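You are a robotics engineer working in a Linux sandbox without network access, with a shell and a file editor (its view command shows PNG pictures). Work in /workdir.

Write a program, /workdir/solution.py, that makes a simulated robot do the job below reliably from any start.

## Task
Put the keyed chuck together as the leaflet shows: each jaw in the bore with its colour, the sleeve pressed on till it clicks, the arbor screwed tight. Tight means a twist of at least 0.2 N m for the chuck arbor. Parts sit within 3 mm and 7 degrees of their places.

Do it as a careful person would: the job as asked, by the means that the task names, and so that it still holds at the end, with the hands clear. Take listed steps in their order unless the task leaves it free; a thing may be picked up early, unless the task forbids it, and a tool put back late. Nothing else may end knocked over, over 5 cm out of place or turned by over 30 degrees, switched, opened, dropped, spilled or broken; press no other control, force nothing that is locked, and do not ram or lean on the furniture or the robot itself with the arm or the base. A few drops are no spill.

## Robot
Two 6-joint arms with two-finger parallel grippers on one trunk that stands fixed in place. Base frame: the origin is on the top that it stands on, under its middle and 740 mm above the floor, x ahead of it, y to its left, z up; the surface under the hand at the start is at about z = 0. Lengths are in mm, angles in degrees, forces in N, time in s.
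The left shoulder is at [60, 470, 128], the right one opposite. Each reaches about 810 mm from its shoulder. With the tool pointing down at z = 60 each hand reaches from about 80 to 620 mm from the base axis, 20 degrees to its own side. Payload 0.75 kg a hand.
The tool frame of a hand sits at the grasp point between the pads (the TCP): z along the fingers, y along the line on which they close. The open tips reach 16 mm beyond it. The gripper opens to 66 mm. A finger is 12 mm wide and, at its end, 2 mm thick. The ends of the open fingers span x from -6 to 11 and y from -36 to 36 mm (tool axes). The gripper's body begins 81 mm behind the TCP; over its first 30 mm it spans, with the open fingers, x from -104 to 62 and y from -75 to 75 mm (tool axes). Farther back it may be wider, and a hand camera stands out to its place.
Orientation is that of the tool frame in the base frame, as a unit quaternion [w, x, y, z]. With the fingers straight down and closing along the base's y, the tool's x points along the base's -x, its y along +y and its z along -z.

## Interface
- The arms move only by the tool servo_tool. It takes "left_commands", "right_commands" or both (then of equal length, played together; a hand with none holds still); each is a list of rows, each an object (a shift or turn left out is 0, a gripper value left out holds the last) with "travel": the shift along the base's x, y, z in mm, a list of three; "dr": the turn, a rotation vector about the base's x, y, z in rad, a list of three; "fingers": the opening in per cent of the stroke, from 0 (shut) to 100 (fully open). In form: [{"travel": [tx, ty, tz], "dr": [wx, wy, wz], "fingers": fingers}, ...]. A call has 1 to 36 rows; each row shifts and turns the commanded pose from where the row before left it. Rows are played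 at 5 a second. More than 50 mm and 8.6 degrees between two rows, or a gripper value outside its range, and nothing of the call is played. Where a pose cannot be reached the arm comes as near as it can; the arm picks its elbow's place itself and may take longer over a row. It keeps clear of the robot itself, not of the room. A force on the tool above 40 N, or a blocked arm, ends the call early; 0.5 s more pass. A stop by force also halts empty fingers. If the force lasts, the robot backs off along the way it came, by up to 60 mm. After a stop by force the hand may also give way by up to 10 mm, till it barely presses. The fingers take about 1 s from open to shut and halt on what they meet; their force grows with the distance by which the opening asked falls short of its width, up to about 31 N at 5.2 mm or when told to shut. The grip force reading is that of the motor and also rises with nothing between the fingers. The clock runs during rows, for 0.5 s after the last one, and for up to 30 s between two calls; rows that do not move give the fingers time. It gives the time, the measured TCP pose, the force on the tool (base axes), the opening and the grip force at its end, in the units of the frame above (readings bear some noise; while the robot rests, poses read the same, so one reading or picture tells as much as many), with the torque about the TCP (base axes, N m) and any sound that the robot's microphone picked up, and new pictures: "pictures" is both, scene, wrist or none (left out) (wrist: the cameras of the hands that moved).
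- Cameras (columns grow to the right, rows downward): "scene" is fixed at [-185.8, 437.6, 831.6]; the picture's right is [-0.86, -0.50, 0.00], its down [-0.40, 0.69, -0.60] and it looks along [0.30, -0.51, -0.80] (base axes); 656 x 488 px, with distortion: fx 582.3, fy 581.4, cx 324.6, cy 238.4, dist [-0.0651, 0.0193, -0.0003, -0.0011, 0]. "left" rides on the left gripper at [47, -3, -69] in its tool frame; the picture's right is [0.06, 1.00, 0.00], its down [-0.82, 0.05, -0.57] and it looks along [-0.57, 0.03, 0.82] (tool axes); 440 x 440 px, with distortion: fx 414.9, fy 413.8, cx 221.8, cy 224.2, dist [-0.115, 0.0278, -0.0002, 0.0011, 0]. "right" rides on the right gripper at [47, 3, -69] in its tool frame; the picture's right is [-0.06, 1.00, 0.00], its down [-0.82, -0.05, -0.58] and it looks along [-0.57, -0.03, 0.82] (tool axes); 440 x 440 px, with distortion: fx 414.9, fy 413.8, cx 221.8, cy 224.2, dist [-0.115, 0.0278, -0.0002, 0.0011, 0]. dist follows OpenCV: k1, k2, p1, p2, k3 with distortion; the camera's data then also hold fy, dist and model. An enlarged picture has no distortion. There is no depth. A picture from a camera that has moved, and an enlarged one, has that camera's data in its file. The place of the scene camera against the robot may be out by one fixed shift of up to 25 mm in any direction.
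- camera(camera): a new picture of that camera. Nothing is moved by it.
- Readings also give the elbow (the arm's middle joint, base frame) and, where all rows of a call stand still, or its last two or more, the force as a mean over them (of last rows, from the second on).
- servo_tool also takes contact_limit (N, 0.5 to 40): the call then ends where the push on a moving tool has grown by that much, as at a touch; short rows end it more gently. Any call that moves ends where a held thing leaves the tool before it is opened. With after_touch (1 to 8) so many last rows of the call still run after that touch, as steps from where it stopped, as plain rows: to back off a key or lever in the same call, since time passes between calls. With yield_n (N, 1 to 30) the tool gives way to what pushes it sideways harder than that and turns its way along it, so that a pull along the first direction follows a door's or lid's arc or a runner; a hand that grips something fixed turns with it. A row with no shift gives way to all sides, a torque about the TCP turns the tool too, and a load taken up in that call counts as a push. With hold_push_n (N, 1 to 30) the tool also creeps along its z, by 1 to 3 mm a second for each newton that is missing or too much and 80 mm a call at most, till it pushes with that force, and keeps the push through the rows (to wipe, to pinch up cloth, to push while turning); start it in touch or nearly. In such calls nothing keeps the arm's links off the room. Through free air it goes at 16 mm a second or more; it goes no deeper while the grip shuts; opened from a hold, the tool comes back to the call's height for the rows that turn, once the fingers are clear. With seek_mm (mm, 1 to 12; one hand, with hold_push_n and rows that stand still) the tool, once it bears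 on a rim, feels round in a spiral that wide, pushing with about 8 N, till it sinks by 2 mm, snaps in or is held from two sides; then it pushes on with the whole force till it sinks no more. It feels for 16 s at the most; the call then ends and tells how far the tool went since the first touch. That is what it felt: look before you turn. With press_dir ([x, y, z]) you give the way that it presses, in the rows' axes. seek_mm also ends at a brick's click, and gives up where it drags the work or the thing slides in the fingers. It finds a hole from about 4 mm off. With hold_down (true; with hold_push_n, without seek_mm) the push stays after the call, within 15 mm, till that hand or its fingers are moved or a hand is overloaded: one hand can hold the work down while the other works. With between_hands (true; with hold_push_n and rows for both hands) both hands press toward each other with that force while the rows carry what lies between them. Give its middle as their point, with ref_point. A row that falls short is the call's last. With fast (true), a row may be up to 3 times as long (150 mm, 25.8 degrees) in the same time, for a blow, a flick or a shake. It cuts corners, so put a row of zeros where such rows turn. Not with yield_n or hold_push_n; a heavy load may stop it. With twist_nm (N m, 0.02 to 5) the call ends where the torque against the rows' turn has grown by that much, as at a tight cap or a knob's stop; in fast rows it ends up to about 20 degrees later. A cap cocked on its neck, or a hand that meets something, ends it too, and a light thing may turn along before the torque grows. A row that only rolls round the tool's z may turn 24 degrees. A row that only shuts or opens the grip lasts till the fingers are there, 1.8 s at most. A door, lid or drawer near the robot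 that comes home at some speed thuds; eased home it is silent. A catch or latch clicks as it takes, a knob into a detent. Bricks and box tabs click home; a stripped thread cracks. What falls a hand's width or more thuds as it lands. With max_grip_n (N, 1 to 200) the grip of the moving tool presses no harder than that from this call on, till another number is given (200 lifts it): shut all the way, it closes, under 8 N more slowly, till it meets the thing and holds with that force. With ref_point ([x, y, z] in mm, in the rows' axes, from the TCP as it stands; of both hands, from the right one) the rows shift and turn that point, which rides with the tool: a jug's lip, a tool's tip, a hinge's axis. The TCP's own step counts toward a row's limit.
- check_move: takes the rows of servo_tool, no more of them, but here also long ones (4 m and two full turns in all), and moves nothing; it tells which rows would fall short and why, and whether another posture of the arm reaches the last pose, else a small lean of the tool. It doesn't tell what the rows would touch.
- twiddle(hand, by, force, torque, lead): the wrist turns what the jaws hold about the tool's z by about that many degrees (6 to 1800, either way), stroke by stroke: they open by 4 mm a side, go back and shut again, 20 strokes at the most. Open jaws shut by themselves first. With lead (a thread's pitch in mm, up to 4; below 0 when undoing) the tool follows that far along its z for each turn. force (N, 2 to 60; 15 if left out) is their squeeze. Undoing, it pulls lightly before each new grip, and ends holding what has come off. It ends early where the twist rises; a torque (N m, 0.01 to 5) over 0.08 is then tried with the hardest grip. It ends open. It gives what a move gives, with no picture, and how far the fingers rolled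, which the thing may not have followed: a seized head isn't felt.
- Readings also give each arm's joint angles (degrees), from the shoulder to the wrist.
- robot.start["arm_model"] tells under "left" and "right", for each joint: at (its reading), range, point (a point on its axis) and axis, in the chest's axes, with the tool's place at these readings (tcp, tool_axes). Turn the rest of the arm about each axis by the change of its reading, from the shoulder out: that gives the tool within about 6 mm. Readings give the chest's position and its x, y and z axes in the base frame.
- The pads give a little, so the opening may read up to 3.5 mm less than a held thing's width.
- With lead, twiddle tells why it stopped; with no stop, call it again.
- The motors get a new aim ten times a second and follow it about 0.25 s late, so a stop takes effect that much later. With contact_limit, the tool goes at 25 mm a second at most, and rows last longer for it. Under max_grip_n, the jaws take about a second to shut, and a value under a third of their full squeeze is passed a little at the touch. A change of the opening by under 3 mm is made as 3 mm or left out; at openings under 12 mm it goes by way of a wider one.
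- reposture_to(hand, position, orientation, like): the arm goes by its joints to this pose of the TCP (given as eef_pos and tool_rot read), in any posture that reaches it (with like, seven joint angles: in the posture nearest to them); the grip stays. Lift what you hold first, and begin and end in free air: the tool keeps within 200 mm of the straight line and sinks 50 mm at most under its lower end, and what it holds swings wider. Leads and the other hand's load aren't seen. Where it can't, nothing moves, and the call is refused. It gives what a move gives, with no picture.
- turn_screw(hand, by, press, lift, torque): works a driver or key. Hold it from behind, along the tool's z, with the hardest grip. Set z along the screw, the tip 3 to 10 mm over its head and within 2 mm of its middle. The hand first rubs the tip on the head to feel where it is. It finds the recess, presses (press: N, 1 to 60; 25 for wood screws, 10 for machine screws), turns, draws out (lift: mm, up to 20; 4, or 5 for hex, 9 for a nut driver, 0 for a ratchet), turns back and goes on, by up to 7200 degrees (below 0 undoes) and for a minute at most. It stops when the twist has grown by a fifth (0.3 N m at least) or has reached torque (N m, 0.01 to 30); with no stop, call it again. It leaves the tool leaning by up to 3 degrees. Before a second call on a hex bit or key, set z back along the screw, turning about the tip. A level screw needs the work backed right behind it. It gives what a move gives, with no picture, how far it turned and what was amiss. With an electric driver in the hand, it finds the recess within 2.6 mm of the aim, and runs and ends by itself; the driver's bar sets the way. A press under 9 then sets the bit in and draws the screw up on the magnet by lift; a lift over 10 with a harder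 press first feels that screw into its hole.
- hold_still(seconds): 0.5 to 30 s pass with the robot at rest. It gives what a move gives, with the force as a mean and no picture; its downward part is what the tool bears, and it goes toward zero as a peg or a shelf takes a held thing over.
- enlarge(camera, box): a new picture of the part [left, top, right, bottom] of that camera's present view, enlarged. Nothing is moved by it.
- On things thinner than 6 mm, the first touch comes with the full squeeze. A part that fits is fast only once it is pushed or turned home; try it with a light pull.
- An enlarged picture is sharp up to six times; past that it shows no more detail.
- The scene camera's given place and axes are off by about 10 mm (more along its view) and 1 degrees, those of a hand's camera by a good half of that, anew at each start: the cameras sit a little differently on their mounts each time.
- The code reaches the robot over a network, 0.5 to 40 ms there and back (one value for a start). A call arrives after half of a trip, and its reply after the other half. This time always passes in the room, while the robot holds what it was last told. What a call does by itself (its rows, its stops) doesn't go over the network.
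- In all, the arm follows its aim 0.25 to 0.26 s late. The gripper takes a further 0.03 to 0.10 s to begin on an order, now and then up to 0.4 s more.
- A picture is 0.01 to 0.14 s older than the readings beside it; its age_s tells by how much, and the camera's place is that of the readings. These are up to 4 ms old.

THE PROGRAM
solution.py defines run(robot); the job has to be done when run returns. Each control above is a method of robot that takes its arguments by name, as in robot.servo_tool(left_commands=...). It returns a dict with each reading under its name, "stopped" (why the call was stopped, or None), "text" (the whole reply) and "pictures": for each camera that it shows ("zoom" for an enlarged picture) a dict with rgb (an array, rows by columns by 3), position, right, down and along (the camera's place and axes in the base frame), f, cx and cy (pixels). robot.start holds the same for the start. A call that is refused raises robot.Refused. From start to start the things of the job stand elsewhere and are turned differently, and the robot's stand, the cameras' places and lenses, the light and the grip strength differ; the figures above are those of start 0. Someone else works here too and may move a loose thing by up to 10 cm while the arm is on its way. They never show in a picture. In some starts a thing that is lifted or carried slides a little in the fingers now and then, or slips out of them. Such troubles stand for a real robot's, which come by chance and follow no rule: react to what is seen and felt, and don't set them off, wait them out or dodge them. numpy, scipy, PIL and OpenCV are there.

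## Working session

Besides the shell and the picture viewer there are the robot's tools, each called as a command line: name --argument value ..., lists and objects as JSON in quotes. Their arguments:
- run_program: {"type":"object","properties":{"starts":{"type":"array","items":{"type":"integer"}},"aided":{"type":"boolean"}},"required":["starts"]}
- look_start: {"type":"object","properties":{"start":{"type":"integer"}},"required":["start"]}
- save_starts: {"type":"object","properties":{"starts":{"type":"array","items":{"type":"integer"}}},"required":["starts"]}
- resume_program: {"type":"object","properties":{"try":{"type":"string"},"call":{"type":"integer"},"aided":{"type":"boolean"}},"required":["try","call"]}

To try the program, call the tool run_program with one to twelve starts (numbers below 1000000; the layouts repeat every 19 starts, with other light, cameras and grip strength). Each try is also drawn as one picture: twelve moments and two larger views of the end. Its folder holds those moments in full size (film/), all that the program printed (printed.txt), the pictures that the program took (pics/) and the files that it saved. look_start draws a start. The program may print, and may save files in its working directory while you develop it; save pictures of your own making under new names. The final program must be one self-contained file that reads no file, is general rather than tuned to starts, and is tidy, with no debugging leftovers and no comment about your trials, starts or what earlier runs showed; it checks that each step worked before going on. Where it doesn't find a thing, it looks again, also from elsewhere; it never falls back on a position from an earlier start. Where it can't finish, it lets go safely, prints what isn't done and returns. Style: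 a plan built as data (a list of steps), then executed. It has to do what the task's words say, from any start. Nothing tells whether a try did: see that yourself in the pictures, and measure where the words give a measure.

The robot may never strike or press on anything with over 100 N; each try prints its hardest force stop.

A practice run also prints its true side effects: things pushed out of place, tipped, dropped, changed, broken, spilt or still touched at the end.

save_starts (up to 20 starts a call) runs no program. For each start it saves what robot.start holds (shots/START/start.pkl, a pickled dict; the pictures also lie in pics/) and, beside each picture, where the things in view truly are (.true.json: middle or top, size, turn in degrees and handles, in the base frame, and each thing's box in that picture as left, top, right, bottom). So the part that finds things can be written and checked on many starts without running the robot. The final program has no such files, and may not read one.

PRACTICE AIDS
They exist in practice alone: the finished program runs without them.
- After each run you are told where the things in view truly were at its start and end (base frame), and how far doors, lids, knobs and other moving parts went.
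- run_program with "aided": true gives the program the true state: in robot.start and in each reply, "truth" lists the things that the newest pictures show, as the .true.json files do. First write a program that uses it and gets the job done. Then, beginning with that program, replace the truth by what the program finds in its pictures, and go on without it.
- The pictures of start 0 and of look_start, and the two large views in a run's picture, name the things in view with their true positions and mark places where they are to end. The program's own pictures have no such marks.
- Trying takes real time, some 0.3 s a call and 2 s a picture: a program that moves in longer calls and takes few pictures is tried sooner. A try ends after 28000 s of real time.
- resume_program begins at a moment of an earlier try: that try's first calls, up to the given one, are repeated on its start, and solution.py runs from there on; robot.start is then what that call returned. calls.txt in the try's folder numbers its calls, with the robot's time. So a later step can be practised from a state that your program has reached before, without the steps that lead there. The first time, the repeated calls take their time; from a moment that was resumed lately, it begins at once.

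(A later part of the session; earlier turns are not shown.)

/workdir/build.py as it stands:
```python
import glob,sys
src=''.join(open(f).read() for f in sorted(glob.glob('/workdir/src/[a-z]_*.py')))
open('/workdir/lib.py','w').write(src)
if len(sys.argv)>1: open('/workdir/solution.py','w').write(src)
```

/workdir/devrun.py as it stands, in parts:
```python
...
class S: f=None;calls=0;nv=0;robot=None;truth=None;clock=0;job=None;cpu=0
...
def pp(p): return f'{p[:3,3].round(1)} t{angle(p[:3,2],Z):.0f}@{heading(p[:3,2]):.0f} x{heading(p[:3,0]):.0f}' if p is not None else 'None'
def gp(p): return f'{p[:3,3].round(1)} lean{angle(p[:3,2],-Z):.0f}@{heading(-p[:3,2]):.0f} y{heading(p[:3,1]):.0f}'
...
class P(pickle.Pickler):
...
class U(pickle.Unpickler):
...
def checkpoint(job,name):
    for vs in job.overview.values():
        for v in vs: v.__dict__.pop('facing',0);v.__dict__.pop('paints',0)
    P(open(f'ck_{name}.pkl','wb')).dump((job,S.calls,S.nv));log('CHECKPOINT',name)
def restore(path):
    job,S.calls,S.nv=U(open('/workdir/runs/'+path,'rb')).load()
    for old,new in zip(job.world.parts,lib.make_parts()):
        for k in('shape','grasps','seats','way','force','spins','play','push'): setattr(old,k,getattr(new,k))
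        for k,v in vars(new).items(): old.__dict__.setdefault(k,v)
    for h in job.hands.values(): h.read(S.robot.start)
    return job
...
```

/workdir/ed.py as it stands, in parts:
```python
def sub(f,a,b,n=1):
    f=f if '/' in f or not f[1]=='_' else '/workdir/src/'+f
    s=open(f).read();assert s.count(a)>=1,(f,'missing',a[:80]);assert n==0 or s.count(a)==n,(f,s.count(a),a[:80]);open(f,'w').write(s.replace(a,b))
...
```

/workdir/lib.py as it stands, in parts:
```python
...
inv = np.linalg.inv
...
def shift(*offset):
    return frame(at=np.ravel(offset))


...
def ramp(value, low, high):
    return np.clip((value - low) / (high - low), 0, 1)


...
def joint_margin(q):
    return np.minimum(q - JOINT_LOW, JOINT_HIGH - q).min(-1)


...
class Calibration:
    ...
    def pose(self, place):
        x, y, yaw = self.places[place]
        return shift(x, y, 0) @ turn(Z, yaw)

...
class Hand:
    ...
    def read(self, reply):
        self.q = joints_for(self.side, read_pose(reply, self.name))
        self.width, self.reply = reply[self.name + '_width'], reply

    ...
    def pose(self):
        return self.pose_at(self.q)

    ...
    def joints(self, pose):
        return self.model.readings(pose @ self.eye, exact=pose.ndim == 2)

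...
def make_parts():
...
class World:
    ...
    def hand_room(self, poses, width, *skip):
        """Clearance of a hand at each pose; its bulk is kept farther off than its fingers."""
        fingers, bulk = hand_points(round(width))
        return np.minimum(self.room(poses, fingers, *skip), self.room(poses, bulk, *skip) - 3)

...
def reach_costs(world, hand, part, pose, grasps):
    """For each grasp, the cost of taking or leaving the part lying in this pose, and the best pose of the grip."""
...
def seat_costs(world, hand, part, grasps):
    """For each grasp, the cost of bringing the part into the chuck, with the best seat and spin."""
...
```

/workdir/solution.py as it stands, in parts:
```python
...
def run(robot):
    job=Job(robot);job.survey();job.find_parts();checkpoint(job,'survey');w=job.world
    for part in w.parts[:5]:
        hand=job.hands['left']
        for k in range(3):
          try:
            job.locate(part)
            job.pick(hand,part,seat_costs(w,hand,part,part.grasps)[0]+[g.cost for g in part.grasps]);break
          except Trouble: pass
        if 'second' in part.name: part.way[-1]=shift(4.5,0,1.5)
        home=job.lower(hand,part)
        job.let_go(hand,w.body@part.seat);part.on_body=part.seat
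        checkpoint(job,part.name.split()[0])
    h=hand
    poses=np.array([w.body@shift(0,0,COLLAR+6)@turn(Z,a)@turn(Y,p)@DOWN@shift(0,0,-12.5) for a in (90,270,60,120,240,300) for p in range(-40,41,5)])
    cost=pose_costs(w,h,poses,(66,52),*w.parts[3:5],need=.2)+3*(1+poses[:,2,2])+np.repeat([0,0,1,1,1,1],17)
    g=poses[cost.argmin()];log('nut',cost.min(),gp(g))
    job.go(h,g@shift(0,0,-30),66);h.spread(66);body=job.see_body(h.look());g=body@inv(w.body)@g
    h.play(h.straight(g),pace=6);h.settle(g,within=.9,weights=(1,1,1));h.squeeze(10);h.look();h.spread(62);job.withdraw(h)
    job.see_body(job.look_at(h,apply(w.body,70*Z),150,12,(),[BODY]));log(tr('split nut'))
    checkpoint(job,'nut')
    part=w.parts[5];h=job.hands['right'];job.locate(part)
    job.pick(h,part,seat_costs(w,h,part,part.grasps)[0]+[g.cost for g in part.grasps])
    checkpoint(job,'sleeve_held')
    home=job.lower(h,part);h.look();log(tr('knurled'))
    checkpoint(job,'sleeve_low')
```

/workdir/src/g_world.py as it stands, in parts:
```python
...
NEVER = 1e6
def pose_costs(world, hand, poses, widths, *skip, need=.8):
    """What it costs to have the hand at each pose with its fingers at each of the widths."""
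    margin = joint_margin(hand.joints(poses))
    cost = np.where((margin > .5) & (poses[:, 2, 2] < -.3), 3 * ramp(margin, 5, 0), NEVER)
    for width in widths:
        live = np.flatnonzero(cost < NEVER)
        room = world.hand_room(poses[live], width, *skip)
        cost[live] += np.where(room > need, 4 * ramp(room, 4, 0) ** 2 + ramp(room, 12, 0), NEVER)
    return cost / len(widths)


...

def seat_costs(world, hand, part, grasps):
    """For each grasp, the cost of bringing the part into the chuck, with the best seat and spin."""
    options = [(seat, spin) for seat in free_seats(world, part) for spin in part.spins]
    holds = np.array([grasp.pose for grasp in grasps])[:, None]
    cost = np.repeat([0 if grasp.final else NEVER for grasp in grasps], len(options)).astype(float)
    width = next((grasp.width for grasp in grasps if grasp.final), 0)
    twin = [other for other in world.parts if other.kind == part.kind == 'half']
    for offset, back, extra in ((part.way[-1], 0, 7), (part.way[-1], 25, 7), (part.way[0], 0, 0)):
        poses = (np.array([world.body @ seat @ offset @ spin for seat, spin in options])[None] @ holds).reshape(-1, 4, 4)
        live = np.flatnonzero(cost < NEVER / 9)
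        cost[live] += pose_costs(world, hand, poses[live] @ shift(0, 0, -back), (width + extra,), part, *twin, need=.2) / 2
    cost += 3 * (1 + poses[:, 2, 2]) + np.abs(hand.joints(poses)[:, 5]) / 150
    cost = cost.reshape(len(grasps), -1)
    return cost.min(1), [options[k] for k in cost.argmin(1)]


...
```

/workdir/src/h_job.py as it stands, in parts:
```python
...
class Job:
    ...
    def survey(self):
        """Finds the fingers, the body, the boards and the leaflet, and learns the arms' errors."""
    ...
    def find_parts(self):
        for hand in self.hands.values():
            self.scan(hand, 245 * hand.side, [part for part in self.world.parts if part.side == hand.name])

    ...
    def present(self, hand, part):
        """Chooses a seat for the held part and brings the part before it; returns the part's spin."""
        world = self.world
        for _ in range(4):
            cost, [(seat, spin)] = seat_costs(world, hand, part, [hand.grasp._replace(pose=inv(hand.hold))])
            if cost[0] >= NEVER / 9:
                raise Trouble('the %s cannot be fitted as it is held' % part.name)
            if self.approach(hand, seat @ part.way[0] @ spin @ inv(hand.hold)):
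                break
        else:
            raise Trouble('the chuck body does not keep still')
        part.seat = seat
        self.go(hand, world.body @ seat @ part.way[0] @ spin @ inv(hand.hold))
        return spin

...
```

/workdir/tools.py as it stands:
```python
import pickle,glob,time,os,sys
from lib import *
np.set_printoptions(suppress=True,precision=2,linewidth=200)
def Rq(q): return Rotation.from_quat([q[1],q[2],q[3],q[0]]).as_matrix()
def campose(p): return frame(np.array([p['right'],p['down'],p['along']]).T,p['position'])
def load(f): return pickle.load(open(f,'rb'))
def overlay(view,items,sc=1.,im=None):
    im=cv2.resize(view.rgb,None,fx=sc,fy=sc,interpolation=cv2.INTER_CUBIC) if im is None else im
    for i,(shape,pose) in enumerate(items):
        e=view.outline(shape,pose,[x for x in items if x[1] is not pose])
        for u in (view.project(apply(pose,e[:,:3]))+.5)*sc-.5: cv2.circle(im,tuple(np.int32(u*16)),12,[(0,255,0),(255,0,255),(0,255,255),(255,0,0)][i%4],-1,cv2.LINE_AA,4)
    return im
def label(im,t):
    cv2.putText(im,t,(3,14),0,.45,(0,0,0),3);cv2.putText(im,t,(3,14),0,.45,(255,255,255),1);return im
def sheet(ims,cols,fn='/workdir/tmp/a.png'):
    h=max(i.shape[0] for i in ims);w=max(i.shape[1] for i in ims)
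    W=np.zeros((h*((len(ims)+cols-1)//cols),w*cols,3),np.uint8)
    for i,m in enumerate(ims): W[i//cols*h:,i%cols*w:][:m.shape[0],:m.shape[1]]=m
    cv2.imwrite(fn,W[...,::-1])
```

```bash
cd /workdir && cat src/d_model.py src/e_find.py; cat an17.py; cat o; cat show.py; cat ed.py; ls runs | tail -5
```

```text
# ---------------------------------------------------------------- the arms' kinematics and their calibration

SIDES = {'left': 1, 'right': -1}
UPPER_ARM, FOREARM, HAND = np.array([60., 0, 300]), 300., 199.7
JOINT_LOW, JOINT_HIGH = np.array([-30, -95, 28, -100, 15, -165]), np.array([74.5, 66, 160, 100, 121, 165])
MASSES = [(1, 1., (15, 0, 190)), (2, .5, (0, 0, 100)), (2, .5, (0, 0, 260)), (4, .4, (0, 0, 40)), (5, .7, (-10, 0, 110))]


def shoulder(side):
    return np.array([60., 470 * side, 128])


def chain(side, q):
    """The tool pose at these joint angles, with each joint's frame and axis."""
    axes = [-side * Z, Y, Y, -side * Z, Y, -side * Z]
    links = [shoulder(side), (0, 0, 0), UPPER_ARM, Z * FOREARM, (0, 0, 0), (0, 0, 0)]
    frames, pose = [], np.eye(4)
    for axis, link, value in zip(axes, links, q):
        pose = pose @ frame(rotation(np.radians(value) * axis), link)
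        frames.append(pose)
    return pose @ shift(Z * HAND), np.array(frames), np.array([f[:3, :3] @ axis for f, axis in zip(frames, axes)])


def joints_for(side, poses):
    """Joint angles for one tool pose or a stack of them."""
    wrist = poses[..., :3, 3] - HAND * poses[..., :3, 2] - shoulder(side)
    swing, span, upper = np.arctan2(wrist[..., 1], wrist[..., 0]), norm(wrist, axis=-1), norm(UPPER_ARM)
    lean = np.arccos(wrist[..., 2] / span)
    first, second = (np.arccos(np.clip((a * a + span * span - b * b) / (2 * a * span), -1, 1)) for a, b in ((upper, FOREARM), (FOREARM, upper)))
    first, second = lean - first - np.arctan2(*UPPER_ARM[::2]), lean + second
    c, s, cf, sf = np.cos(swing), np.sin(swing), np.cos(second), np.sin(second)
    forearm = np.stack([np.stack(row, -1) for row in ((c * cf, s * cf, -sf), (-s, c, 0 * c), (c * sf, s * sf, cf))], -2)
    m = forearm @ poses[..., :3, :3]
    twist, roll = np.arctan2(m[..., 1, 2], m[..., 0, 2]), np.arctan2(m[..., 2, 1], -m[..., 2, 0])
    return np.degrees(np.stack([-side * swing, first, second - first, -side * twist, np.arccos(m[..., 2, 2]), -side * roll], -1))


def joint_margin(q):
    return np.minimum(q - JOINT_LOW, JOINT_HIGH - q).min(-1)


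def twists(pose, axes, points):
    """Steps of a pose, in its own frame, per degree about each of the axes."""
    return np.radians(np.c_[axes @ pose[:3, :3], np.cross(axes, pose[:3, 3] - points) @ pose[:3, :3]]).T


class ArmModel:
    """Where an arm's camera truly is for given joint readings.

    Its 30 numbers, six of each: joint offsets, joint gains, sag per N m, the base's error and the camera mount's error.
    """
    SPREAD = np.array([[3] * 6, [.6] * 6, [.01, .1, .15, .6, .5, .3], [.2, .2, .2, 1.5, 1.5, 1.5], [.6, .6, .6, 5, 5, 5]]).ravel()
    MIDDLE, SCALE = np.array([62, 10, 90, 20, 88, 20]), np.r_[[np.radians(1)] * 3, 1, 1, 1]

    def __init__(self, side, mount):
        self.side, self.mount, self.errors = side, mount, np.zeros((5, 6))

    def causes(self, q):
        _, frames, axes = chain(self.side, q)
        load = np.zeros(6)
        for link, mass, place in MASSES:
            levers = apply(frames[link], place) - frames[:link + 1, :3, 3]
            load[:link + 1] += (np.cross(levers, -Z * mass * 9.81e-3) * axes[:link + 1]).sum(1)
        return np.array([np.ones(6), np.radians(q - self.MIDDLE), load - (0, 7, 4.8, 0, 0, 0)])

    def base(self):
        return shift(shoulder(self.side)) @ motion(self.errors[3] * self.SCALE) @ shift(-shoulder(self.side))

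    def lens(self):
        return self.mount @ motion(self.errors[4] * self.SCALE)

    def camera(self, q, slopes=False):
        causes = self.causes(q)
        tool, frames, axes = chain(self.side, q + (causes * self.errors[:3]).sum(0))
        camera = tool @ self.lens()
        if not slopes:
            return self.base() @ camera
        joints, slide = twists(camera, axes, frames[:, :3, 3]), np.r_[np.zeros((3, 3)), camera[:3, :3].T]
        return self.base() @ camera, np.hstack(
            [*(joints * cause for cause in causes), twists(camera, np.eye(3), shoulder(self.side)), slide, np.diag(self.SCALE)])

    def readings(self, camera, exact=True):
        """The joint readings that put the camera at a pose; for a stack of poses, to within half a degree."""
        true = joints_for(self.side, inv(self.base()) @ camera @ inv(self.lens()))
        q = true - self.errors[0] - self.errors[1] * np.radians(true - self.MIDDLE)
        return true - (self.causes(q) * self.errors[:3]).sum(0) if exact else q


Sighting = collections.namedtuple('Sighting', 'hand q place seen weight')


class Calibration:
    """Fits both arms' models, and the places of things that stand flat on the table, to all sightings of them."""
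    JITTER = np.r_[[np.radians(.12)] * 3, .3, .3, .3]

    def __init__(self, models):
        self.models, self.places, self.sightings, self.doubt = models, [], [], None

    def new_place(self, pose):
        self.places.append(np.array([*pose[:2, 3], heading(pose[:3, 0])]))
        return len(self.places) - 1

    def pose(self, place):
        x, y, yaw = self.places[place]
        return shift(x, y, 0) @ turn(Z, yaw)

    def sighting(self, view, match, place):
        seen = inv(view.pose) @ match.pose
        rot, at = seen[:3, :3], seen[:3, 3]
        carry = np.block([[rot, np.zeros((3, 3))], [np.cross(at, rot.T).T, rot]])
        doubt = carry @ inv(match.information / 6 + np.diag([10, 10, 10, 1e-3, 1e-3, 1e-3])) @ carry.T + np.diag(self.JITTER ** 2)
        return Sighting(view.hand.name, view.q, place, seen, np.linalg.cholesky(inv(doubt)).T)

    def misfit(self, sighting):
        """A sighting's weighted error, its slopes, and the numbers of the state that they belong to."""
        camera, slopes = self.models[sighting.hand].camera(sighting.q, True)
        pose = self.pose(sighting.place)
        moves = np.c_[np.r_[np.zeros((3, 2)), camera[:2, :3].T], twists(camera, Z[None], pose[:3, 3])]
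        index = np.r_[30 * list(self.models).index(sighting.hand) + np.arange(30), 60 + 3 * sighting.place + np.arange(3)]
        return sighting.weight @ step_of(inv(camera) @ pose @ inv(sighting.seen)), sighting.weight @ np.c_[-slopes, moves], index

    def surprise(self, sighting):
        """By how many standard deviations a new sighting differs from what is expected."""
        error, slopes, index = self.misfit(sighting)
        return np.sqrt(error @ np.linalg.solve(slopes @ self.doubt[np.ix_(index, index)] @ slopes.T + np.eye(6), error))

    def add(self, sighting):
        self.sightings.append(sighting)
        self.solve()

    def solve(self):
        hands = list(self.models)
        for _ in range(3):
            state = np.concatenate([self.models[hand].errors.ravel() for hand in hands] + self.places)
            prior = np.r_[np.tile(ArmModel.SPREAD, 2) ** -2., np.zeros(3 * len(self.places))]
            normal, push = np.diag(prior + 1e-6), -prior * state
            for sighting in self.sightings:
                error, slopes, index = self.misfit(sighting)
                trust = 1 / np.sqrt(1 + error @ error / 16)
                normal[np.ix_(index, index)] += trust * slopes.T @ slopes
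                push[index] -= trust * slopes.T @ error
            self.doubt = inv(normal)
            state = state + self.doubt @ push
            for i, hand in enumerate(hands):
                self.models[hand].errors = state[30 * i:30 * i + 30].reshape(5, 6)
            self.places = list(state[60:].reshape(-1, 3))


# ---------------------------------------------------------------- finding things in pictures


def quality(match):
    return match.share * (.55 + .45 * match.paint)


def find_fingers(pictures, mount, width):
    """The camera's pose in the frame of the grip, from pictures that all show the same empty fingers."""
    view = View({**pictures[0], 'rgb': np.max([picture['rgb'] for picture in pictures], 0)}, mount)
    fingers = fingers_shape(width)
    pose = view.slide(fingers, np.eye(4), 110, scales=np.arange(.7, 1.35, .012))
    match = fit([view], fingers, shift(pose[:3, 3]), (.7, 8), reaches=(8, 6, 4, 3, 2, 2), slop=(.001, .001))
    return inv(match.pose) @ mount, match.share


def find_body(view, covers=lambda pose: ()):
    """The chuck body, from any two of the coloured marks on its stand and collar."""
    marks = [(colour, apply(turn(Z, azimuth), radius * X), view.at_height(blob, z) - z * Z)
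             for colour, azimuth in BORES.items() for radius, z in ((DOT_RADIUS, STAND_TOP), (22.4, COLLAR))
             for blob in view.blobs(colour, 15, 2500)]
    guesses = []
    for (one, a, seen_a), (other, b, seen_b) in itertools.combinations(marks, 2):
        if one != other and abs(norm(seen_a - seen_b) / norm(a - b) - 1) < .17:
            middle = (seen_a + seen_b) / 2
            middle += (middle + 30 * Z - view.pose[:3, 3]) * (norm(a - b) / norm(seen_a - seen_b) - 1)
            pose = shift(middle) @ turn(Z, heading(seen_b - seen_a) - heading(b - a)) @ shift(-(a + b) / 2)
            guesses.append(fit([view], BODY, pose, (5, 12), covers(pose), (8, 5)))
    guesses = [fit([view], BODY, guess.pose, (5, 12), covers(guess.pose), (10, 7, 5, 3, 2, 2))
               for guess in sorted(guesses, key=quality)[-3:]]
    return max(guesses, key=quality, default=None)


def find_flat(views, shape, box, covers, yaws=range(0, 360, 3)):
    """A large thing that stands flat on the table."""
    poses = sum(Chart(views, box, 2 + shape.reach / 200).peaks(shape, [[turn(Z, yaw) for yaw in yaws[k::4]] for k in range(4)], 3, 3), [])
    return max((fit(views, shape, pose, ((1, 1, 3), 5), covers, slop=(.7, 3)) for pose in poses), key=quality)


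def resting(shape, up, floor=0):
    """The pose in which the shape's own direction `up` points up and its lowest point is on the floor."""
    pose = align(unit(np.array(up, float)), Z)
    return shift(0, 0, floor - apply(pose, shape.points)[:, 2].min()) @ pose


def leaning(tilt, azimuth=0):
    return apply(turn(Z, azimuth) @ turn(Y, tilt), Z)


def ways_to_lie(shape, rests, step):
    """All poses to be searched: each (up, floor) at each turn about the vertical."""
    return [[turn(Z, yaw) @ pose for yaw in range(0, 1 if shape.round and abs(pose[2, 2]) > .999 else 360, step)]
            for pose in (resting(shape, up, floor) for up, floor in rests)]


def find_part(chart, shape, groups, covers, merit, places, each, allowed=True):
    """Matches for a part at different places, the best first."""
    matches = []
    for guesses in chart.peaks(shape, groups, places, each, allowed):
        middle = apply(guesses[0], shape.middle)
        around = middle + lattice(*[(-14, 14)] * 2, [0])
        views = sorted(chart.views, key=lambda view: norm(view.pose[:3, 3] - middle) - 50 * view.shows(around, []).sum())[:4]
        rough = sorted((fit(views, shape, pose, (12, 5), covers, (5, 3)) for pose in guesses), key=merit, reverse=True)
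        matches.append(max((fit(views, shape, match.pose, (12, 5), covers, (4, 3, 2, 2)) for match in rough[:1 + each // 3]), key=merit))
    return sorted(matches, key=merit, reverse=True)


def lying(*tilts):
    return [(leaning(tilt), floor) for tilt in tilts for floor in (0, 9)]


RESTS = {
    'jaw': lying(0, 90) + [(leaning(tilt), 0) for tilt in (78, 102)],
    'half': lying(0, 180, 90, 270) + [(leaning(tilt, azimuth), 0) for tilt in (20, 38, 160) for azimuth in range(0, 360, 60)],
    'sleeve': lying(0, 90, 180) + [(leaning(16), 0)],
    'ring': lying(0) + [(Z, 17), (leaning(18), 0)],
    'arbor': lying(0, 30, 60, 79, 90, 104),
}
from tools import *
run=glob.glob('runs/'+sys.argv[1]+'*')[0];F=load(run+'/fits.pkl');key=sys.argv[2];sh=sys.argv[3]
shape=jaw_shape('red') if sh=='JAW' else getattr(sys.modules['lib'],sh)
for n in map(int,sys.argv[4:]):
    d=load(f'{run}/v{n:03d}.pkl');T=[t for t in d['truth'] if key in t['name']];B=[t for t in d['truth'] if 'body' in t['name']]
    f={s:d['pose']@p for k,s,p,w in F if k==n}
    print(n,'est',apply(f[sh],shape.middle) if sh in f else None,'tilt',sh in f and round(angle(f[sh][:3,2],Z),1),sh in f and round(heading(f[sh][:3,2])),'body',f['BODY'][:3,3] if 'BODY' in f else None,'| true',[(t['centre'],t['tilt'],t['foot_top_z']) for t in T],[t['centre'] for t in B])
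#!/bin/bash
# o [run prefix] : log without routine body fits
d=$(ls -d runs/${1:-*}* | tail -1); echo $d; grep -v 'fit see_body.*sh0.[5-9]\|fit find_board' $d/out.txt | cut -c1-${W:-220}
"show.py run n n n : views with the fits laid over; suffix z = zoom on fit, r = raw"
from tools import *
import lib,glob
run='/workdir/runs/'+sys.argv[1] if os.path.exists('/workdir/runs/'+sys.argv[1]) else glob.glob('/workdir/runs/'+sys.argv[1]+'*')[0]
F=load(run+'/fits.pkl') if os.path.exists(run+'/fits.pkl') else [];ims=[]
for a in sys.argv[2:]:
    n=int(a.rstrip('zr'));d=load(f'{run}/v{n:03d}.pkl');v=View(d['pic'],d['pose']);v.covers=[(fingers_shape(d['width']),d['grip'])]
    it={}
    for k,s,p,w in F:
        if k==n: it[s if s not in('JAW','HALF') else s+w+str((p[:3,3]/8).round())]=(jaw_shape('red') if s=='JAW' else getattr(lib,s),v.pose@p)
    it=list(it.values());sc=2.5 if 'z' in a else 1
    im=overlay(v,[] if 'r' in a else it,sc)
    if 'z' in a:
        small=sorted(it,key=lambda x:x[0].reach)
        u=v.project(apply(small[0][1],small[0][0].middle)) if it else np.array([220,220]);u=np.int32(np.clip(u*sc-220,0,440*sc-440));im=im[u[1]:u[1]+440,u[0]:u[0]+440].copy()
    ims.append(label(im,a))
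sheet(ims,min(len(ims),3))
def sub(f,a,b,n=1):
    f=f if '/' in f or not f[1]=='_' else '/workdir/src/'+f
    s=open(f).read();assert s.count(a)>=1,(f,'missing',a[:80]);assert n==0 or s.count(a)==n,(f,s.count(a),a[:80]);open(f,'w').write(s.replace(a,b))
def between(f,a,b,new):
    f=f if '/' in f or not f[1]=='_' else '/workdir/src/'+f
    s=open(f).read();i=s.index(a);j=s.index(b,i+1) if b else len(s);open(f,'w').write(s[:i]+new+s[j:])
025_start12
026_start12
027_start12
028_start12
029_start12
```

```bash
cd /workdir && ./o 029 | tail -60; cat tools.py; ls start0/pics; cat runs/029_start12/calls.txt | tail -3
```

```text
[40 83s] flat SLEEVE_BOARD 0.92 [ 165.5 -185.1    0.1] t0@169 x-94
[40 83s]    new place 3 [ 165.5 -185.1    0.1] t0@169 x-94
[46 100s] flat LEAFLET 0.96 [400.2 -13.9   0.7] t0@95 x-92
[46 100s] find_parts cpu12
[46 100s] scan left   cpu12
[59 119s]    found JAW 0.69 [212. 251.  34.] t4; 0.35 [142. 120.   3.] t87; 0.25 [ 85. 363.  11.] t89;
[59 119s]    found JAW 0.22 [135. 274.   6.] t82; 0.21 [159. 289.   3.] t76; 0.20 [103. 287.   5.] t96;
[59 119s]    found JAW 0.67 [221. 143.  42.] t2; 0.35 [142. 120.   3.] t87; 0.25 [ 85. 363.  11.] t89;
[59 119s]    found HALF 0.64 [129. 289.  10.] t37; 0.59 [ 96. 167.   4.] t176; 0.31 [140. 288.  12.] t35;
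[59 119s]    found HALF 0.59 [ 96. 167.   4.] t176; 0.21 [256. 277.  19.] t81; 0.17 [ 88. 136.  12.] t38;
[59 119s] scan right   cpu33
[72 157s]    found SLEEVE 0.73 [ 174. -120.   29.] t0; 0.18 [ 280. -187.   24.] t84; 0.12 [ 280. -136.   27.] t89;
[72 157s]    found RING 0.60 [ 114. -227.   20.] t2; 0.18 [ 207. -194.   13.] t6; 0.10 [ 212. -314.    9.] t24;
[72 157s]    found ARBOR 0.67 [ 215. -290.   14.] t86; 0.40 [ 213. -312.   13.] t93; 0.29 [ 284. -167.   33.] t104;
[72 157s] CHECKPOINT survey
[72 157s] locate red jaw cpu45
[77 179s]    found JAW 0.68 [210. 251.  37.] t2;
[77 179s] pick left red jaw  cpu46
[80 185s]    fit pick JAW v[35] sh0.67 p0.94 n84 d[-0.1  1.3  0.4] r[0.2 0.1 0. ]
[81 187s]    settle [-0.1 -0.7 -0.5] -> [-0.1 -0.7 -0.5] 0.3deg in 0
[83 191s]    settle [ 0.  -0.8 -0.8] -> [0.  0.5 0.8] 0.3deg in 1
[84 192s]    squeezed 8.20 30.20 [209.7 250.9  67.6] lean0@20 y7 q [ 54.  -9. 133.   4.  55. -30.]
[86 194s]    fit see_hold JAW v[36] sh0.62 p0.99 n89 d[-0.   1.1  0.2] r[ 1.5 -0.2 -0. ]
[86 194s] lower left red jaw cpu48
[88 197s]    fit see_hold JAW v[37] sh0.51 p0.99 n91 d[ 0.5  1.  -0. ] r[ 1.1 -0.4  0.1]
[89 200s]    settle [ 0.   0.5 -0.2] -> [ 0.   0.5 -0.2] 0.3deg in 0
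[90 200s]    fit see_hold JAW v[38] sh0.62 p0.98 n94 d[-0.  -0.1  0.3] r[-0.7  0.2 -0. ]
[93 204s]    settle [-2.3 -2.2  0.9] -> [-0.  0. -0.] 0.7deg in 2
[94 204s]    fit see_hold JAW v[39] sh0.64 p0.99 n95 d[0.1 0.5 0.1] r[ 1.1  0.  -0.1]
[95 206s]    settle [-0.1 -1.8  0.2] -> [-0.2 -0.8 -0.2] 1.4deg in 1
[102 217s]    slide_in True [-0.6 -3.2 -0.8] 0.5deg
[102 217s] let_go left  cpu50
[104 220s] CHECKPOINT red
[104 220s] locate yellow jaw cpu50
[108 226s]    found JAW 0.54 [216. 197.  36.] t0;
[108 226s]    found JAW 0.55 [216. 197.  36.] t1; 0.54 [215. 197.  36.] t3;
[108 226s] pick left yellow jaw  cpu52
[112 239s]    fit pick JAW v[42] sh0.65 p0.57 n85 d[0.8 1.4 0.5] r[0.8 0.5 0. ]
[115 244s]    settle [ 0.7 -0.8  2.2] -> [0.9 0.5 0.7] 0.6deg in 2
[117 247s]    settle [ 0.1 -0.3 -1.2] -> [ 0.5 -0.8  0.4] 0.2deg in 1
[118 248s]    squeezed 8.00 29.80 [216.  201.5  68.1] lean29@104 y-165 q [ 51. -15. 144.  29.  25. 136.]
[120 251s]    fit see_hold JAW v[43] sh0.52 p0.73 n29 d[0.  0.  0.1] r[-0.2 -0.   0. ]
[120 251s] lower left yellow jaw cpu55
[120 251s] TROUBLE the yellow jaw cannot be fitted as it is held
[120 251s] Traceback (most recent call last):
  File "/workdir/devrun.py", line 112, in run
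    try: f(begin(robot))
         ~^^^^^^^^^^^^^^
  File "solution.py", line 14, in run
    home=job.lower(hand,part)
  File "/workdir/devrun.py", line 29, in g
    r=f(*a,**k)
  File "/workdir/lib.py", line 1550, in lower
    spin, body = self.present(hand, part), self.world.body
                 ~~~~~~~~~~~~^^^^^^^^^^^^
  File "/workdir/lib.py", line 1513, in present
    raise Trouble('the %s cannot be fitted as it is held' % part.name)
lib.Trouble: the yellow jaw cannot be fitted as it is held

[120 251s] end real 154.41 cpu 55.24
import pickle,glob,time,os,sys
from lib import *
np.set_printoptions(suppress=True,precision=2,linewidth=200)
def Rq(q): return Rotation.from_quat([q[1],q[2],q[3],q[0]]).as_matrix()
def campose(p): return frame(np.array([p['right'],p['down'],p['along']]).T,p['position'])
def load(f): return pickle.load(open(f,'rb'))
def overlay(view,items,sc=1.,im=None):
    im=cv2.resize(view.rgb,None,fx=sc,fy=sc,interpolation=cv2.INTER_CUBIC) if im is None else im
    for i,(shape,pose) in enumerate(items):
        e=view.outline(shape,pose,[x for x in items if x[1] is not pose])
        for u in (view.project(apply(pose,e[:,:3]))+.5)*sc-.5: cv2.circle(im,tuple(np.int32(u*16)),12,[(0,255,0),(255,0,255),(0,255,255),(255,0,0)][i%4],-1,cv2.LINE_AA,4)
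    return im
def label(im,t):
    cv2.putText(im,t,(3,14),0,.45,(0,0,0),3);cv2.putText(im,t,(3,14),0,.45,(255,255,255),1);return im
def sheet(ims,cols,fn='/workdir/tmp/a.png'):
    h=max(i.shape[0] for i in ims);w=max(i.shape[1] for i in ims)
    W=np.zeros((h*((len(ims)+cols-1)//cols),w*cols,3),np.uint8)
    for i,m in enumerate(ims): W[i//cols*h:,i%cols*w:][:m.shape[0],:m.shape[1]]=m
    cv2.imwrite(fn,W[...,::-1])
000_left.json
000_left.png
000_right.json
000_right.png
000_scene.json
000_scene.png
118 248.5 s servo_tool
119 250.9 s servo_tool
120 250.9 s camera
```

View /workdir/start0/pics/000_scene.png

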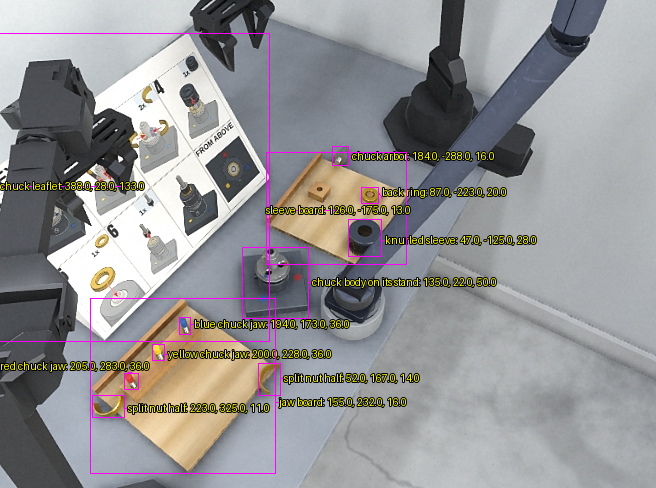

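```bash
cd /workdir && cat > tmp/off.py <<'E'
import sys; sys.path.insert(0,'/workdir')
from devrun import *
class FakeRobot:
    Refused=Exception
def offline(path):
    S.robot=FakeRobot();S.f=sys.stdout
    job,S.calls,S.nv=U(open('/workdir/runs/'+path,'rb')).load()
    for old,new in zip(job.world.parts,lib.make_parts()):
        for k in('shape','grasps','seats','way','force','spins','play','push'): setattr(old,k,getattr(new,k))
        for k,v in vars(new).items(): old.__dict__.setdefault(k,v)
    return job
E
cp tmp/off.py off.py; cat > t.py <<'E'
from off import *
job=offline('029_start12/ck_red.pkl');w=job.world;h=job.hands['left'];p=w.parts[1]
p.pose=shift(216,197,9)
c,o=seat_costs(w,h,p,p.grasps)
r,g=reach_costs(w,h,p,p.pose,p.grasps)
gc=np.array([x.cost for x in p.grasps])
for k in np.argsort(c+r+gc)[:12]:
    G=p.grasps[k];seat,spin=o[k];P=w.body@seat@p.way[-1]@spin@G.pose
    print(k,round(c[k],2),round(r[k],2),round(gc[k],2),gp(G.pose),'|',gp(P),h.joints(P).round(),[joint_margin(h.joints(w.body@seat@x@spin@G.pose@shift(0,0,-b))).round(1) for x,b in ((p.way[-1],0),(p.way[-1],25),(p.way[0],0))], w.hand_room(P[None],16,p).round(1))
print(pp(w.body))
E
python t.py
```

```text
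163 1.57 0.4 2.66 [ 2.8  0.  58.9] lean30@-0 y90 | [167.3   0.8 100.5] lean17@21 y111 [69. 25. 80. 20. 74. 85.] [np.float64(5.9), np.float64(6.8), np.float64(4.2)] [2.9]
162 2.62 0.4 2.04 [ 5.   0.  57.7] lean30@-0 y90 | [169.5   1.7  99.8] lean17@21 y111 [68. 25. 80. 21. 74. 85.] [np.float64(6.2), np.float64(7.1), np.float64(4.5)] [1.]
169 1.76 0.62 3.09 [ 4.1  0.  58.5] lean38@-0 y90 | [168.6   1.3 100.4] lean24@21 y111 [65. 26. 81. 28. 74. 80.] [np.float64(9.0), np.float64(10.3), np.float64(7.3)] [2.3]
175 2.66 0.88 2.15 [ 5.3  0.  57.8] lean45@-0 y90 | [169.8   1.8 100. ] lean32@21 y111 [63. 27. 82. 36. 76. 75.] [np.float64(12.0), np.float64(13.5), np.float64(10.3)] [1.2]
156 3.94 0.23 1.73 [ 3.8  0.  58.2] lean23@-0 y90 | [168.4   1.2 100.1] lean9@21 y111 [72. 25. 79. 13. 74. 91.] [np.float64(3.0), np.float64(3.5), np.float64(1.3)] [1.8]
157 3.47 0.23 2.36 [ 1.5  0.  59.2] lean23@-0 y90 | [166.1   0.3 100.5] lean9@21 y111 [72. 25. 79. 13. 74. 91.] [np.float64(2.7), np.float64(3.2), np.float64(1.0)] [3.7]
168 2.99 0.62 2.47 [ 6.1  0.  56.9] lean38@-0 y90 | [170.7   2.1  99.3] lean24@21 y111 [65. 26. 81. 28. 74. 80.] [np.float64(9.3), np.float64(10.5), np.float64(7.6)] [0.6]
166 1.28 0.4 4.41 [ 4.6  0.  61.9] lean30@-0 y90 | [168.2   1.2 103.9] lean17@21 y111 [68. 25. 80. 20. 75. 86.] [np.float64(6.0), np.float64(6.9), np.float64(4.3)] [3.7]
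165 1.92 0.4 3.79 [ 6.7  0.  60.7] lean30@-0 y90 | [170.5   2.  103.1] lean17@21 y111 [68. 25. 80. 20. 75. 85.] [np.float64(6.3), np.float64(7.2), np.float64(4.6)] [1.8]
116 1.56 0.4 4.23 [-2.8  0.  58.9] lean30@-180 y90 | [167.3   0.8 100.5] lean17@21 y-69 [ 69.  25.  80.  21.  75. -94.] [np.float64(5.5), np.float64(6.3), np.float64(3.8)] [3.6]
114 2.33 0.4 3.6 [-5.   0.  57.7] lean30@-180 y90 | [169.5   1.7  99.8] lean17@21 y-69 [ 69.  25.  80.  21.  75. -95.] [np.float64(5.8), np.float64(6.6), np.float64(4.1)] [1.6]
172 1.59 0.62 4.84 [ 6.2  0.  61.2] lean38@-0 y90 | [169.9   1.8 103.5] lean24@21 y111 [65. 26. 81. 28. 75. 80.] [np.float64(9.2), np.float64(10.4), np.float64(7.5)] [2.5]
[185.9   8.1   0. ] t0@0 x-9
```

```bash
cd /workdir && python - <<'E'
from ed import *
sub('g_world.py',"""    \"\"\"What it costs to have the hand at each pose with its fingers at each of the widths.\"\"\"
    margin = joint_margin(hand.joints(poses))
    cost = np.where((margin > .5) & (poses[:, 2, 2] < -.3), 3 * ramp(margin, 5, 0), NEVER)""","""    \"\"\"What it costs to have the hand at each pose with its fingers at each of the widths.

    `need` is the least room that will do, in mm for the hand and in degrees for the joints.
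    \"\"\"
    margin = joint_margin(hand.joints(poses))
    cost = np.where((margin > need) & (poses[:, 2, 2] < -.3), 6 * ramp(margin, 5, -5), NEVER)""")
sub('g_world.py',"4 * ramp(room, 4, 0) ** 2 + ramp","16 * ramp(room, 4, -4) ** 2 + ramp")
sub('g_world.py',"def seat_costs(world, hand, part, grasps):","def seat_costs(world, hand, part, grasps, need=.3):")
sub('g_world.py',"part, *twin, need=.2) / 2","part, *twin, need=need) / 2")
sub('h_job.py',"[hand.grasp._replace(pose=inv(hand.hold))])","[hand.grasp._replace(pose=inv(hand.hold))], -1.4)")
s=open('solution.py').read()
s=s.replace("job=Job(robot);job.survey();job.find_parts();checkpoint(job,'survey');w=job.world","job=restore('029_start12/ck_red.pkl');w=job.world").replace("w.parts[:5]","w.parts[1:5]")
open('solution.py','w').write(s)
E
python build.py
```

```text
(no output)
```

resume_program --try "029_start12" --call 104 --aided true

```text
start 12: the program ran to its end; ended at 368 s after 91 calls; force stops 0; side effects: ck blue is still touched; picture: runs/030_start12/film.png
truly, at the start (base frame, mm): chuck body on its stand middle [188.0, 10.0, 50.0], turned -9.0 degrees; red chuck jaw middle [210.0, 253.0, 36.0], turned -83.0 degrees; yellow chuck jaw middle [217.0, 198.0, 36.0], turned -83.0 degrees; blue chuck jaw middle [223.0, 143.0, 36.0], turned -83.0 degrees; split nut half middle [98.0, 167.0, 14.0], turned -23.0 degrees; split nut half middle [131.0, 289.0, 11.0], turned 112.0 degrees; back ring middle [116.0, -224.0, 20.0], turned -92.0 degrees; knurled sleeve middle [175.0, -118.0, 28.0], turned 173.0 degrees; chuck arbor middle [216.0, -288.0, 14.0], turned -97.0 degrees; chuck leaflet middle [401.0, -13.0, 133.0], turned -92.0 degrees; jaw board middle [172.0,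 193.0, 16.0], turned -83.0 degrees; sleeve board middle [158.0, -178.0, 13.0], turned -92.0 degrees
truly, at the end (base frame, mm): chuck body on its stand middle [188.0, 10.0, 50.0], turned -9.0 degrees; red chuck jaw middle [189.0, 22.0, 56.0], turned -98.0 degrees; yellow chuck jaw middle [176.0, 5.0, 56.0], turned 175.0 degrees; blue chuck jaw middle [210.0, -13.0, 114.0], turned -124.0 degrees; split nut half middle [98.0, 167.0, 14.0], turned -23.0 degrees; split nut half middle [131.0, 289.0, 11.0], turned 112.0 degrees; back ring middle [116.0, -224.0, 20.0], turned -92.0 degrees; knurled sleeve middle [175.0, -118.0, 28.0], turned 173.0 degrees; chuck arbor middle [216.0, -288.0, 14.0], turned -97.0 degrees; chuck leaflet middle [401.0, -13.0, 133.0], turned -92.0 degrees; sleeve board middle [158.0, -178.0, 13.0], turned -92.0 degrees; jaw board middle [172.0, 193.0, 16.0], turned -83.0 degrees
ne 1216, in route
    raise Trouble('no free way for the %s arm' % hand.name)
lib.Trouble: no free way for the left arm
```

```bash
cd /workdir && ./o 030 | tail -62
```

```text
[108 226s] pick left yellow jaw  cpu3
[111 235s]    fit pick JAW v[42] sh0.66 p0.69 n85 d[-0.6  1.2  0.8] r[0.6 0.5 0. ]
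[113 239s]    settle [ 0.8 -1.5  2.4] -> [-0.3 -0.1 -0.8] 0.2deg in 1
[114 240s]    settle [-0.1 -0.2  1. ] -> [-0.1 -0.2  1. ] 0.5deg in 0
[115 242s]    squeezed 8.00 30.40 [214.5 199.7  68. ] lean29@135 y-135 q [  66.  -15.  144.  -21.   25. -139.]
[117 244s]    fit see_hold JAW v[43] sh0.59 p0.98 n29 d[ 0.3 -0.2  0.4] r[ 0.5  0.6 -0. ]
[117 244s] lower left yellow jaw cpu5
[120 254s]    fit see_hold JAW v[44] sh0.48 p0.70 n31 d[-0.4 -0.2  0.4] r[ 0.3 -0.7 -0. ]
[121 257s]    settle [ 1.6 -0.8 -0.6] -> [ 1.6 -0.8 -0.6] 0.3deg in 0
[122 257s]    fit see_hold JAW v[45] sh0.81 p0.35 n93 d[ 0.2 -0.1  0.1] r[-0.3 -0.4 -0.1]
[132 271s]    settle [ 2.1  1.4 -4. ] -> [-4.2 -3.3 10.1] 2.4deg in 9
[133 271s]    fit see_hold JAW v[46] sh0.84 p0.40 n94 d[ 0.1  0.1 -0.1] r[-0.3 -0.1 -0.1]
[137 278s]    settle [-3.9 -3.4 10.1] -> [-0.7 -0.6  1. ] 0.9deg in 4
[142 286s]    slide_in False [ 0.4 -0.1 -5.7] 0.8deg
[144 289s]    settle [-0.9 -1.6  2.3] -> [-0.5 -0.8  1.2] 0.5deg in 1
[145 289s]    fit see_hold JAW v[47] sh0.76 p0.41 n93 d[-0.1  0.   0. ] r[-0.  -0.1 -0. ]
[145 289s]    settle [-0.4 -0.6  1.1] -> [-0.4 -0.6  1.1] 0.4deg in 0
[152 300s]    slide_in False [ 0.4  0.1 -5.9] 1.4deg
[153 302s]    settle [ 1.1 -0.7 -1.1] -> [ 1.1 -0.7 -1.1] 0.2deg in 0
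[154 302s]    fit see_hold JAW v[48] sh0.85 p0.51 n94 d[-0.1  0.4  0.3] r[ 0.8 -0.1  0.2]
[155 304s]    settle [ 2.2 -1.7 -1.4] -> [ 0.5 -0.1 -1.3] 0.4deg in 1
[164 318s]    slide_in False [ 3.2  0.4 -3.1] 0.9deg
[166 321s]    settle [1.2 0.9 0.9] -> [-0.5 -0.4  0.7] 0.6deg in 1
[167 321s]    fit see_hold JAW v[49] sh0.66 p0.46 n95 d[0.5 0.1 0.1] r[ 0.4 -1.7 -0.1]
[169 325s]    settle [-0.7  0.7  2.7] -> [-0.   0.3 -1.3] 0.2deg in 2
[179 340s]    slide_in True [ 1.6  1.3 -1.1] 1.3deg
[179 340s] let_go left  cpu9
[181 344s] CHECKPOINT yellow
[181 344s] locate blue jaw cpu10
[185 350s]    found JAW 0.34 [217. 142.  45.] t4;
[185 350s]    found JAW 0.63 [223. 142.  37.] t1; 0.19 [211. 142.  39.] t3;
[185 350s] pick left blue jaw  cpu12
[188 356s]    fit pick JAW v[52] sh0.74 p0.88 n86 d[-0.5  0.6  0.9] r[ 0.6  0.4 -0. ]
[189 358s]    settle [-0.4 -0.1 -0.6] -> [-0.4 -0.1 -0.6] 0.2deg in 0
[190 360s]    settle [ 0.1  0.5 -0.3] -> [ 0.1  0.5 -0.3] 0.5deg in 0
[191 361s]    squeezed 8.20 29.90 [223.1 141.2  69.4] lean0@-30 y91 q [ 62.   8. 111.   4.  60.  63.]
[193 364s]    fit see_hold JAW v[53] sh0.60 p0.92 n81 d[-0.3 -0.1  0.4] r[-0.4  0.2  0. ]
[193 364s] lower left blue jaw cpu13
[195 368s]    fit see_hold JAW v[54] sh0.61 p0.96 n79 d[-0.3  0.1  0.6] r[-0.3  0.4  0.1]
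[195 368s] TROUBLE no free way for the left arm
[195 368s] Traceback (most recent call last):
  File "/workdir/devrun.py", line 112, in run
    try: f(begin(robot))
         ~^^^^^^^^^^^^^^
  File "solution.py", line 14, in run
    home=job.lower(hand,part)
  File "/workdir/devrun.py", line 29, in g
    r=f(*a,**k)
  File "/workdir/lib.py", line 1553, in lower
    spin, body = self.present(hand, part), self.world.body
                 ~~~~~~~~~~~~^^^^^^^^^^^^
  File "/workdir/lib.py", line 1522, in present
    self.go(hand, world.body @ seat @ part.way[0] @ spin @ inv(hand.hold))
    ~~~~~~~^^^^^^^^^^^^^^^^^^^^^^^^^^^^^^^^^^^^^^^^^^^^^^^^^^^^^^^^^^^^^^^
  File "/workdir/lib.py", line 1261, in go
    hand.play(route(self.world, hand, pose, width))
              ~~~~~^^^^^^^^^^^^^^^^^^^^^^^^^^^^^^^
  File "/workdir/lib.py", line 1216, in route
    raise Trouble('no free way for the %s arm' % hand.name)
lib.Trouble: no free way for the left arm

[195 368s] end real 158.14 cpu 13.70
```

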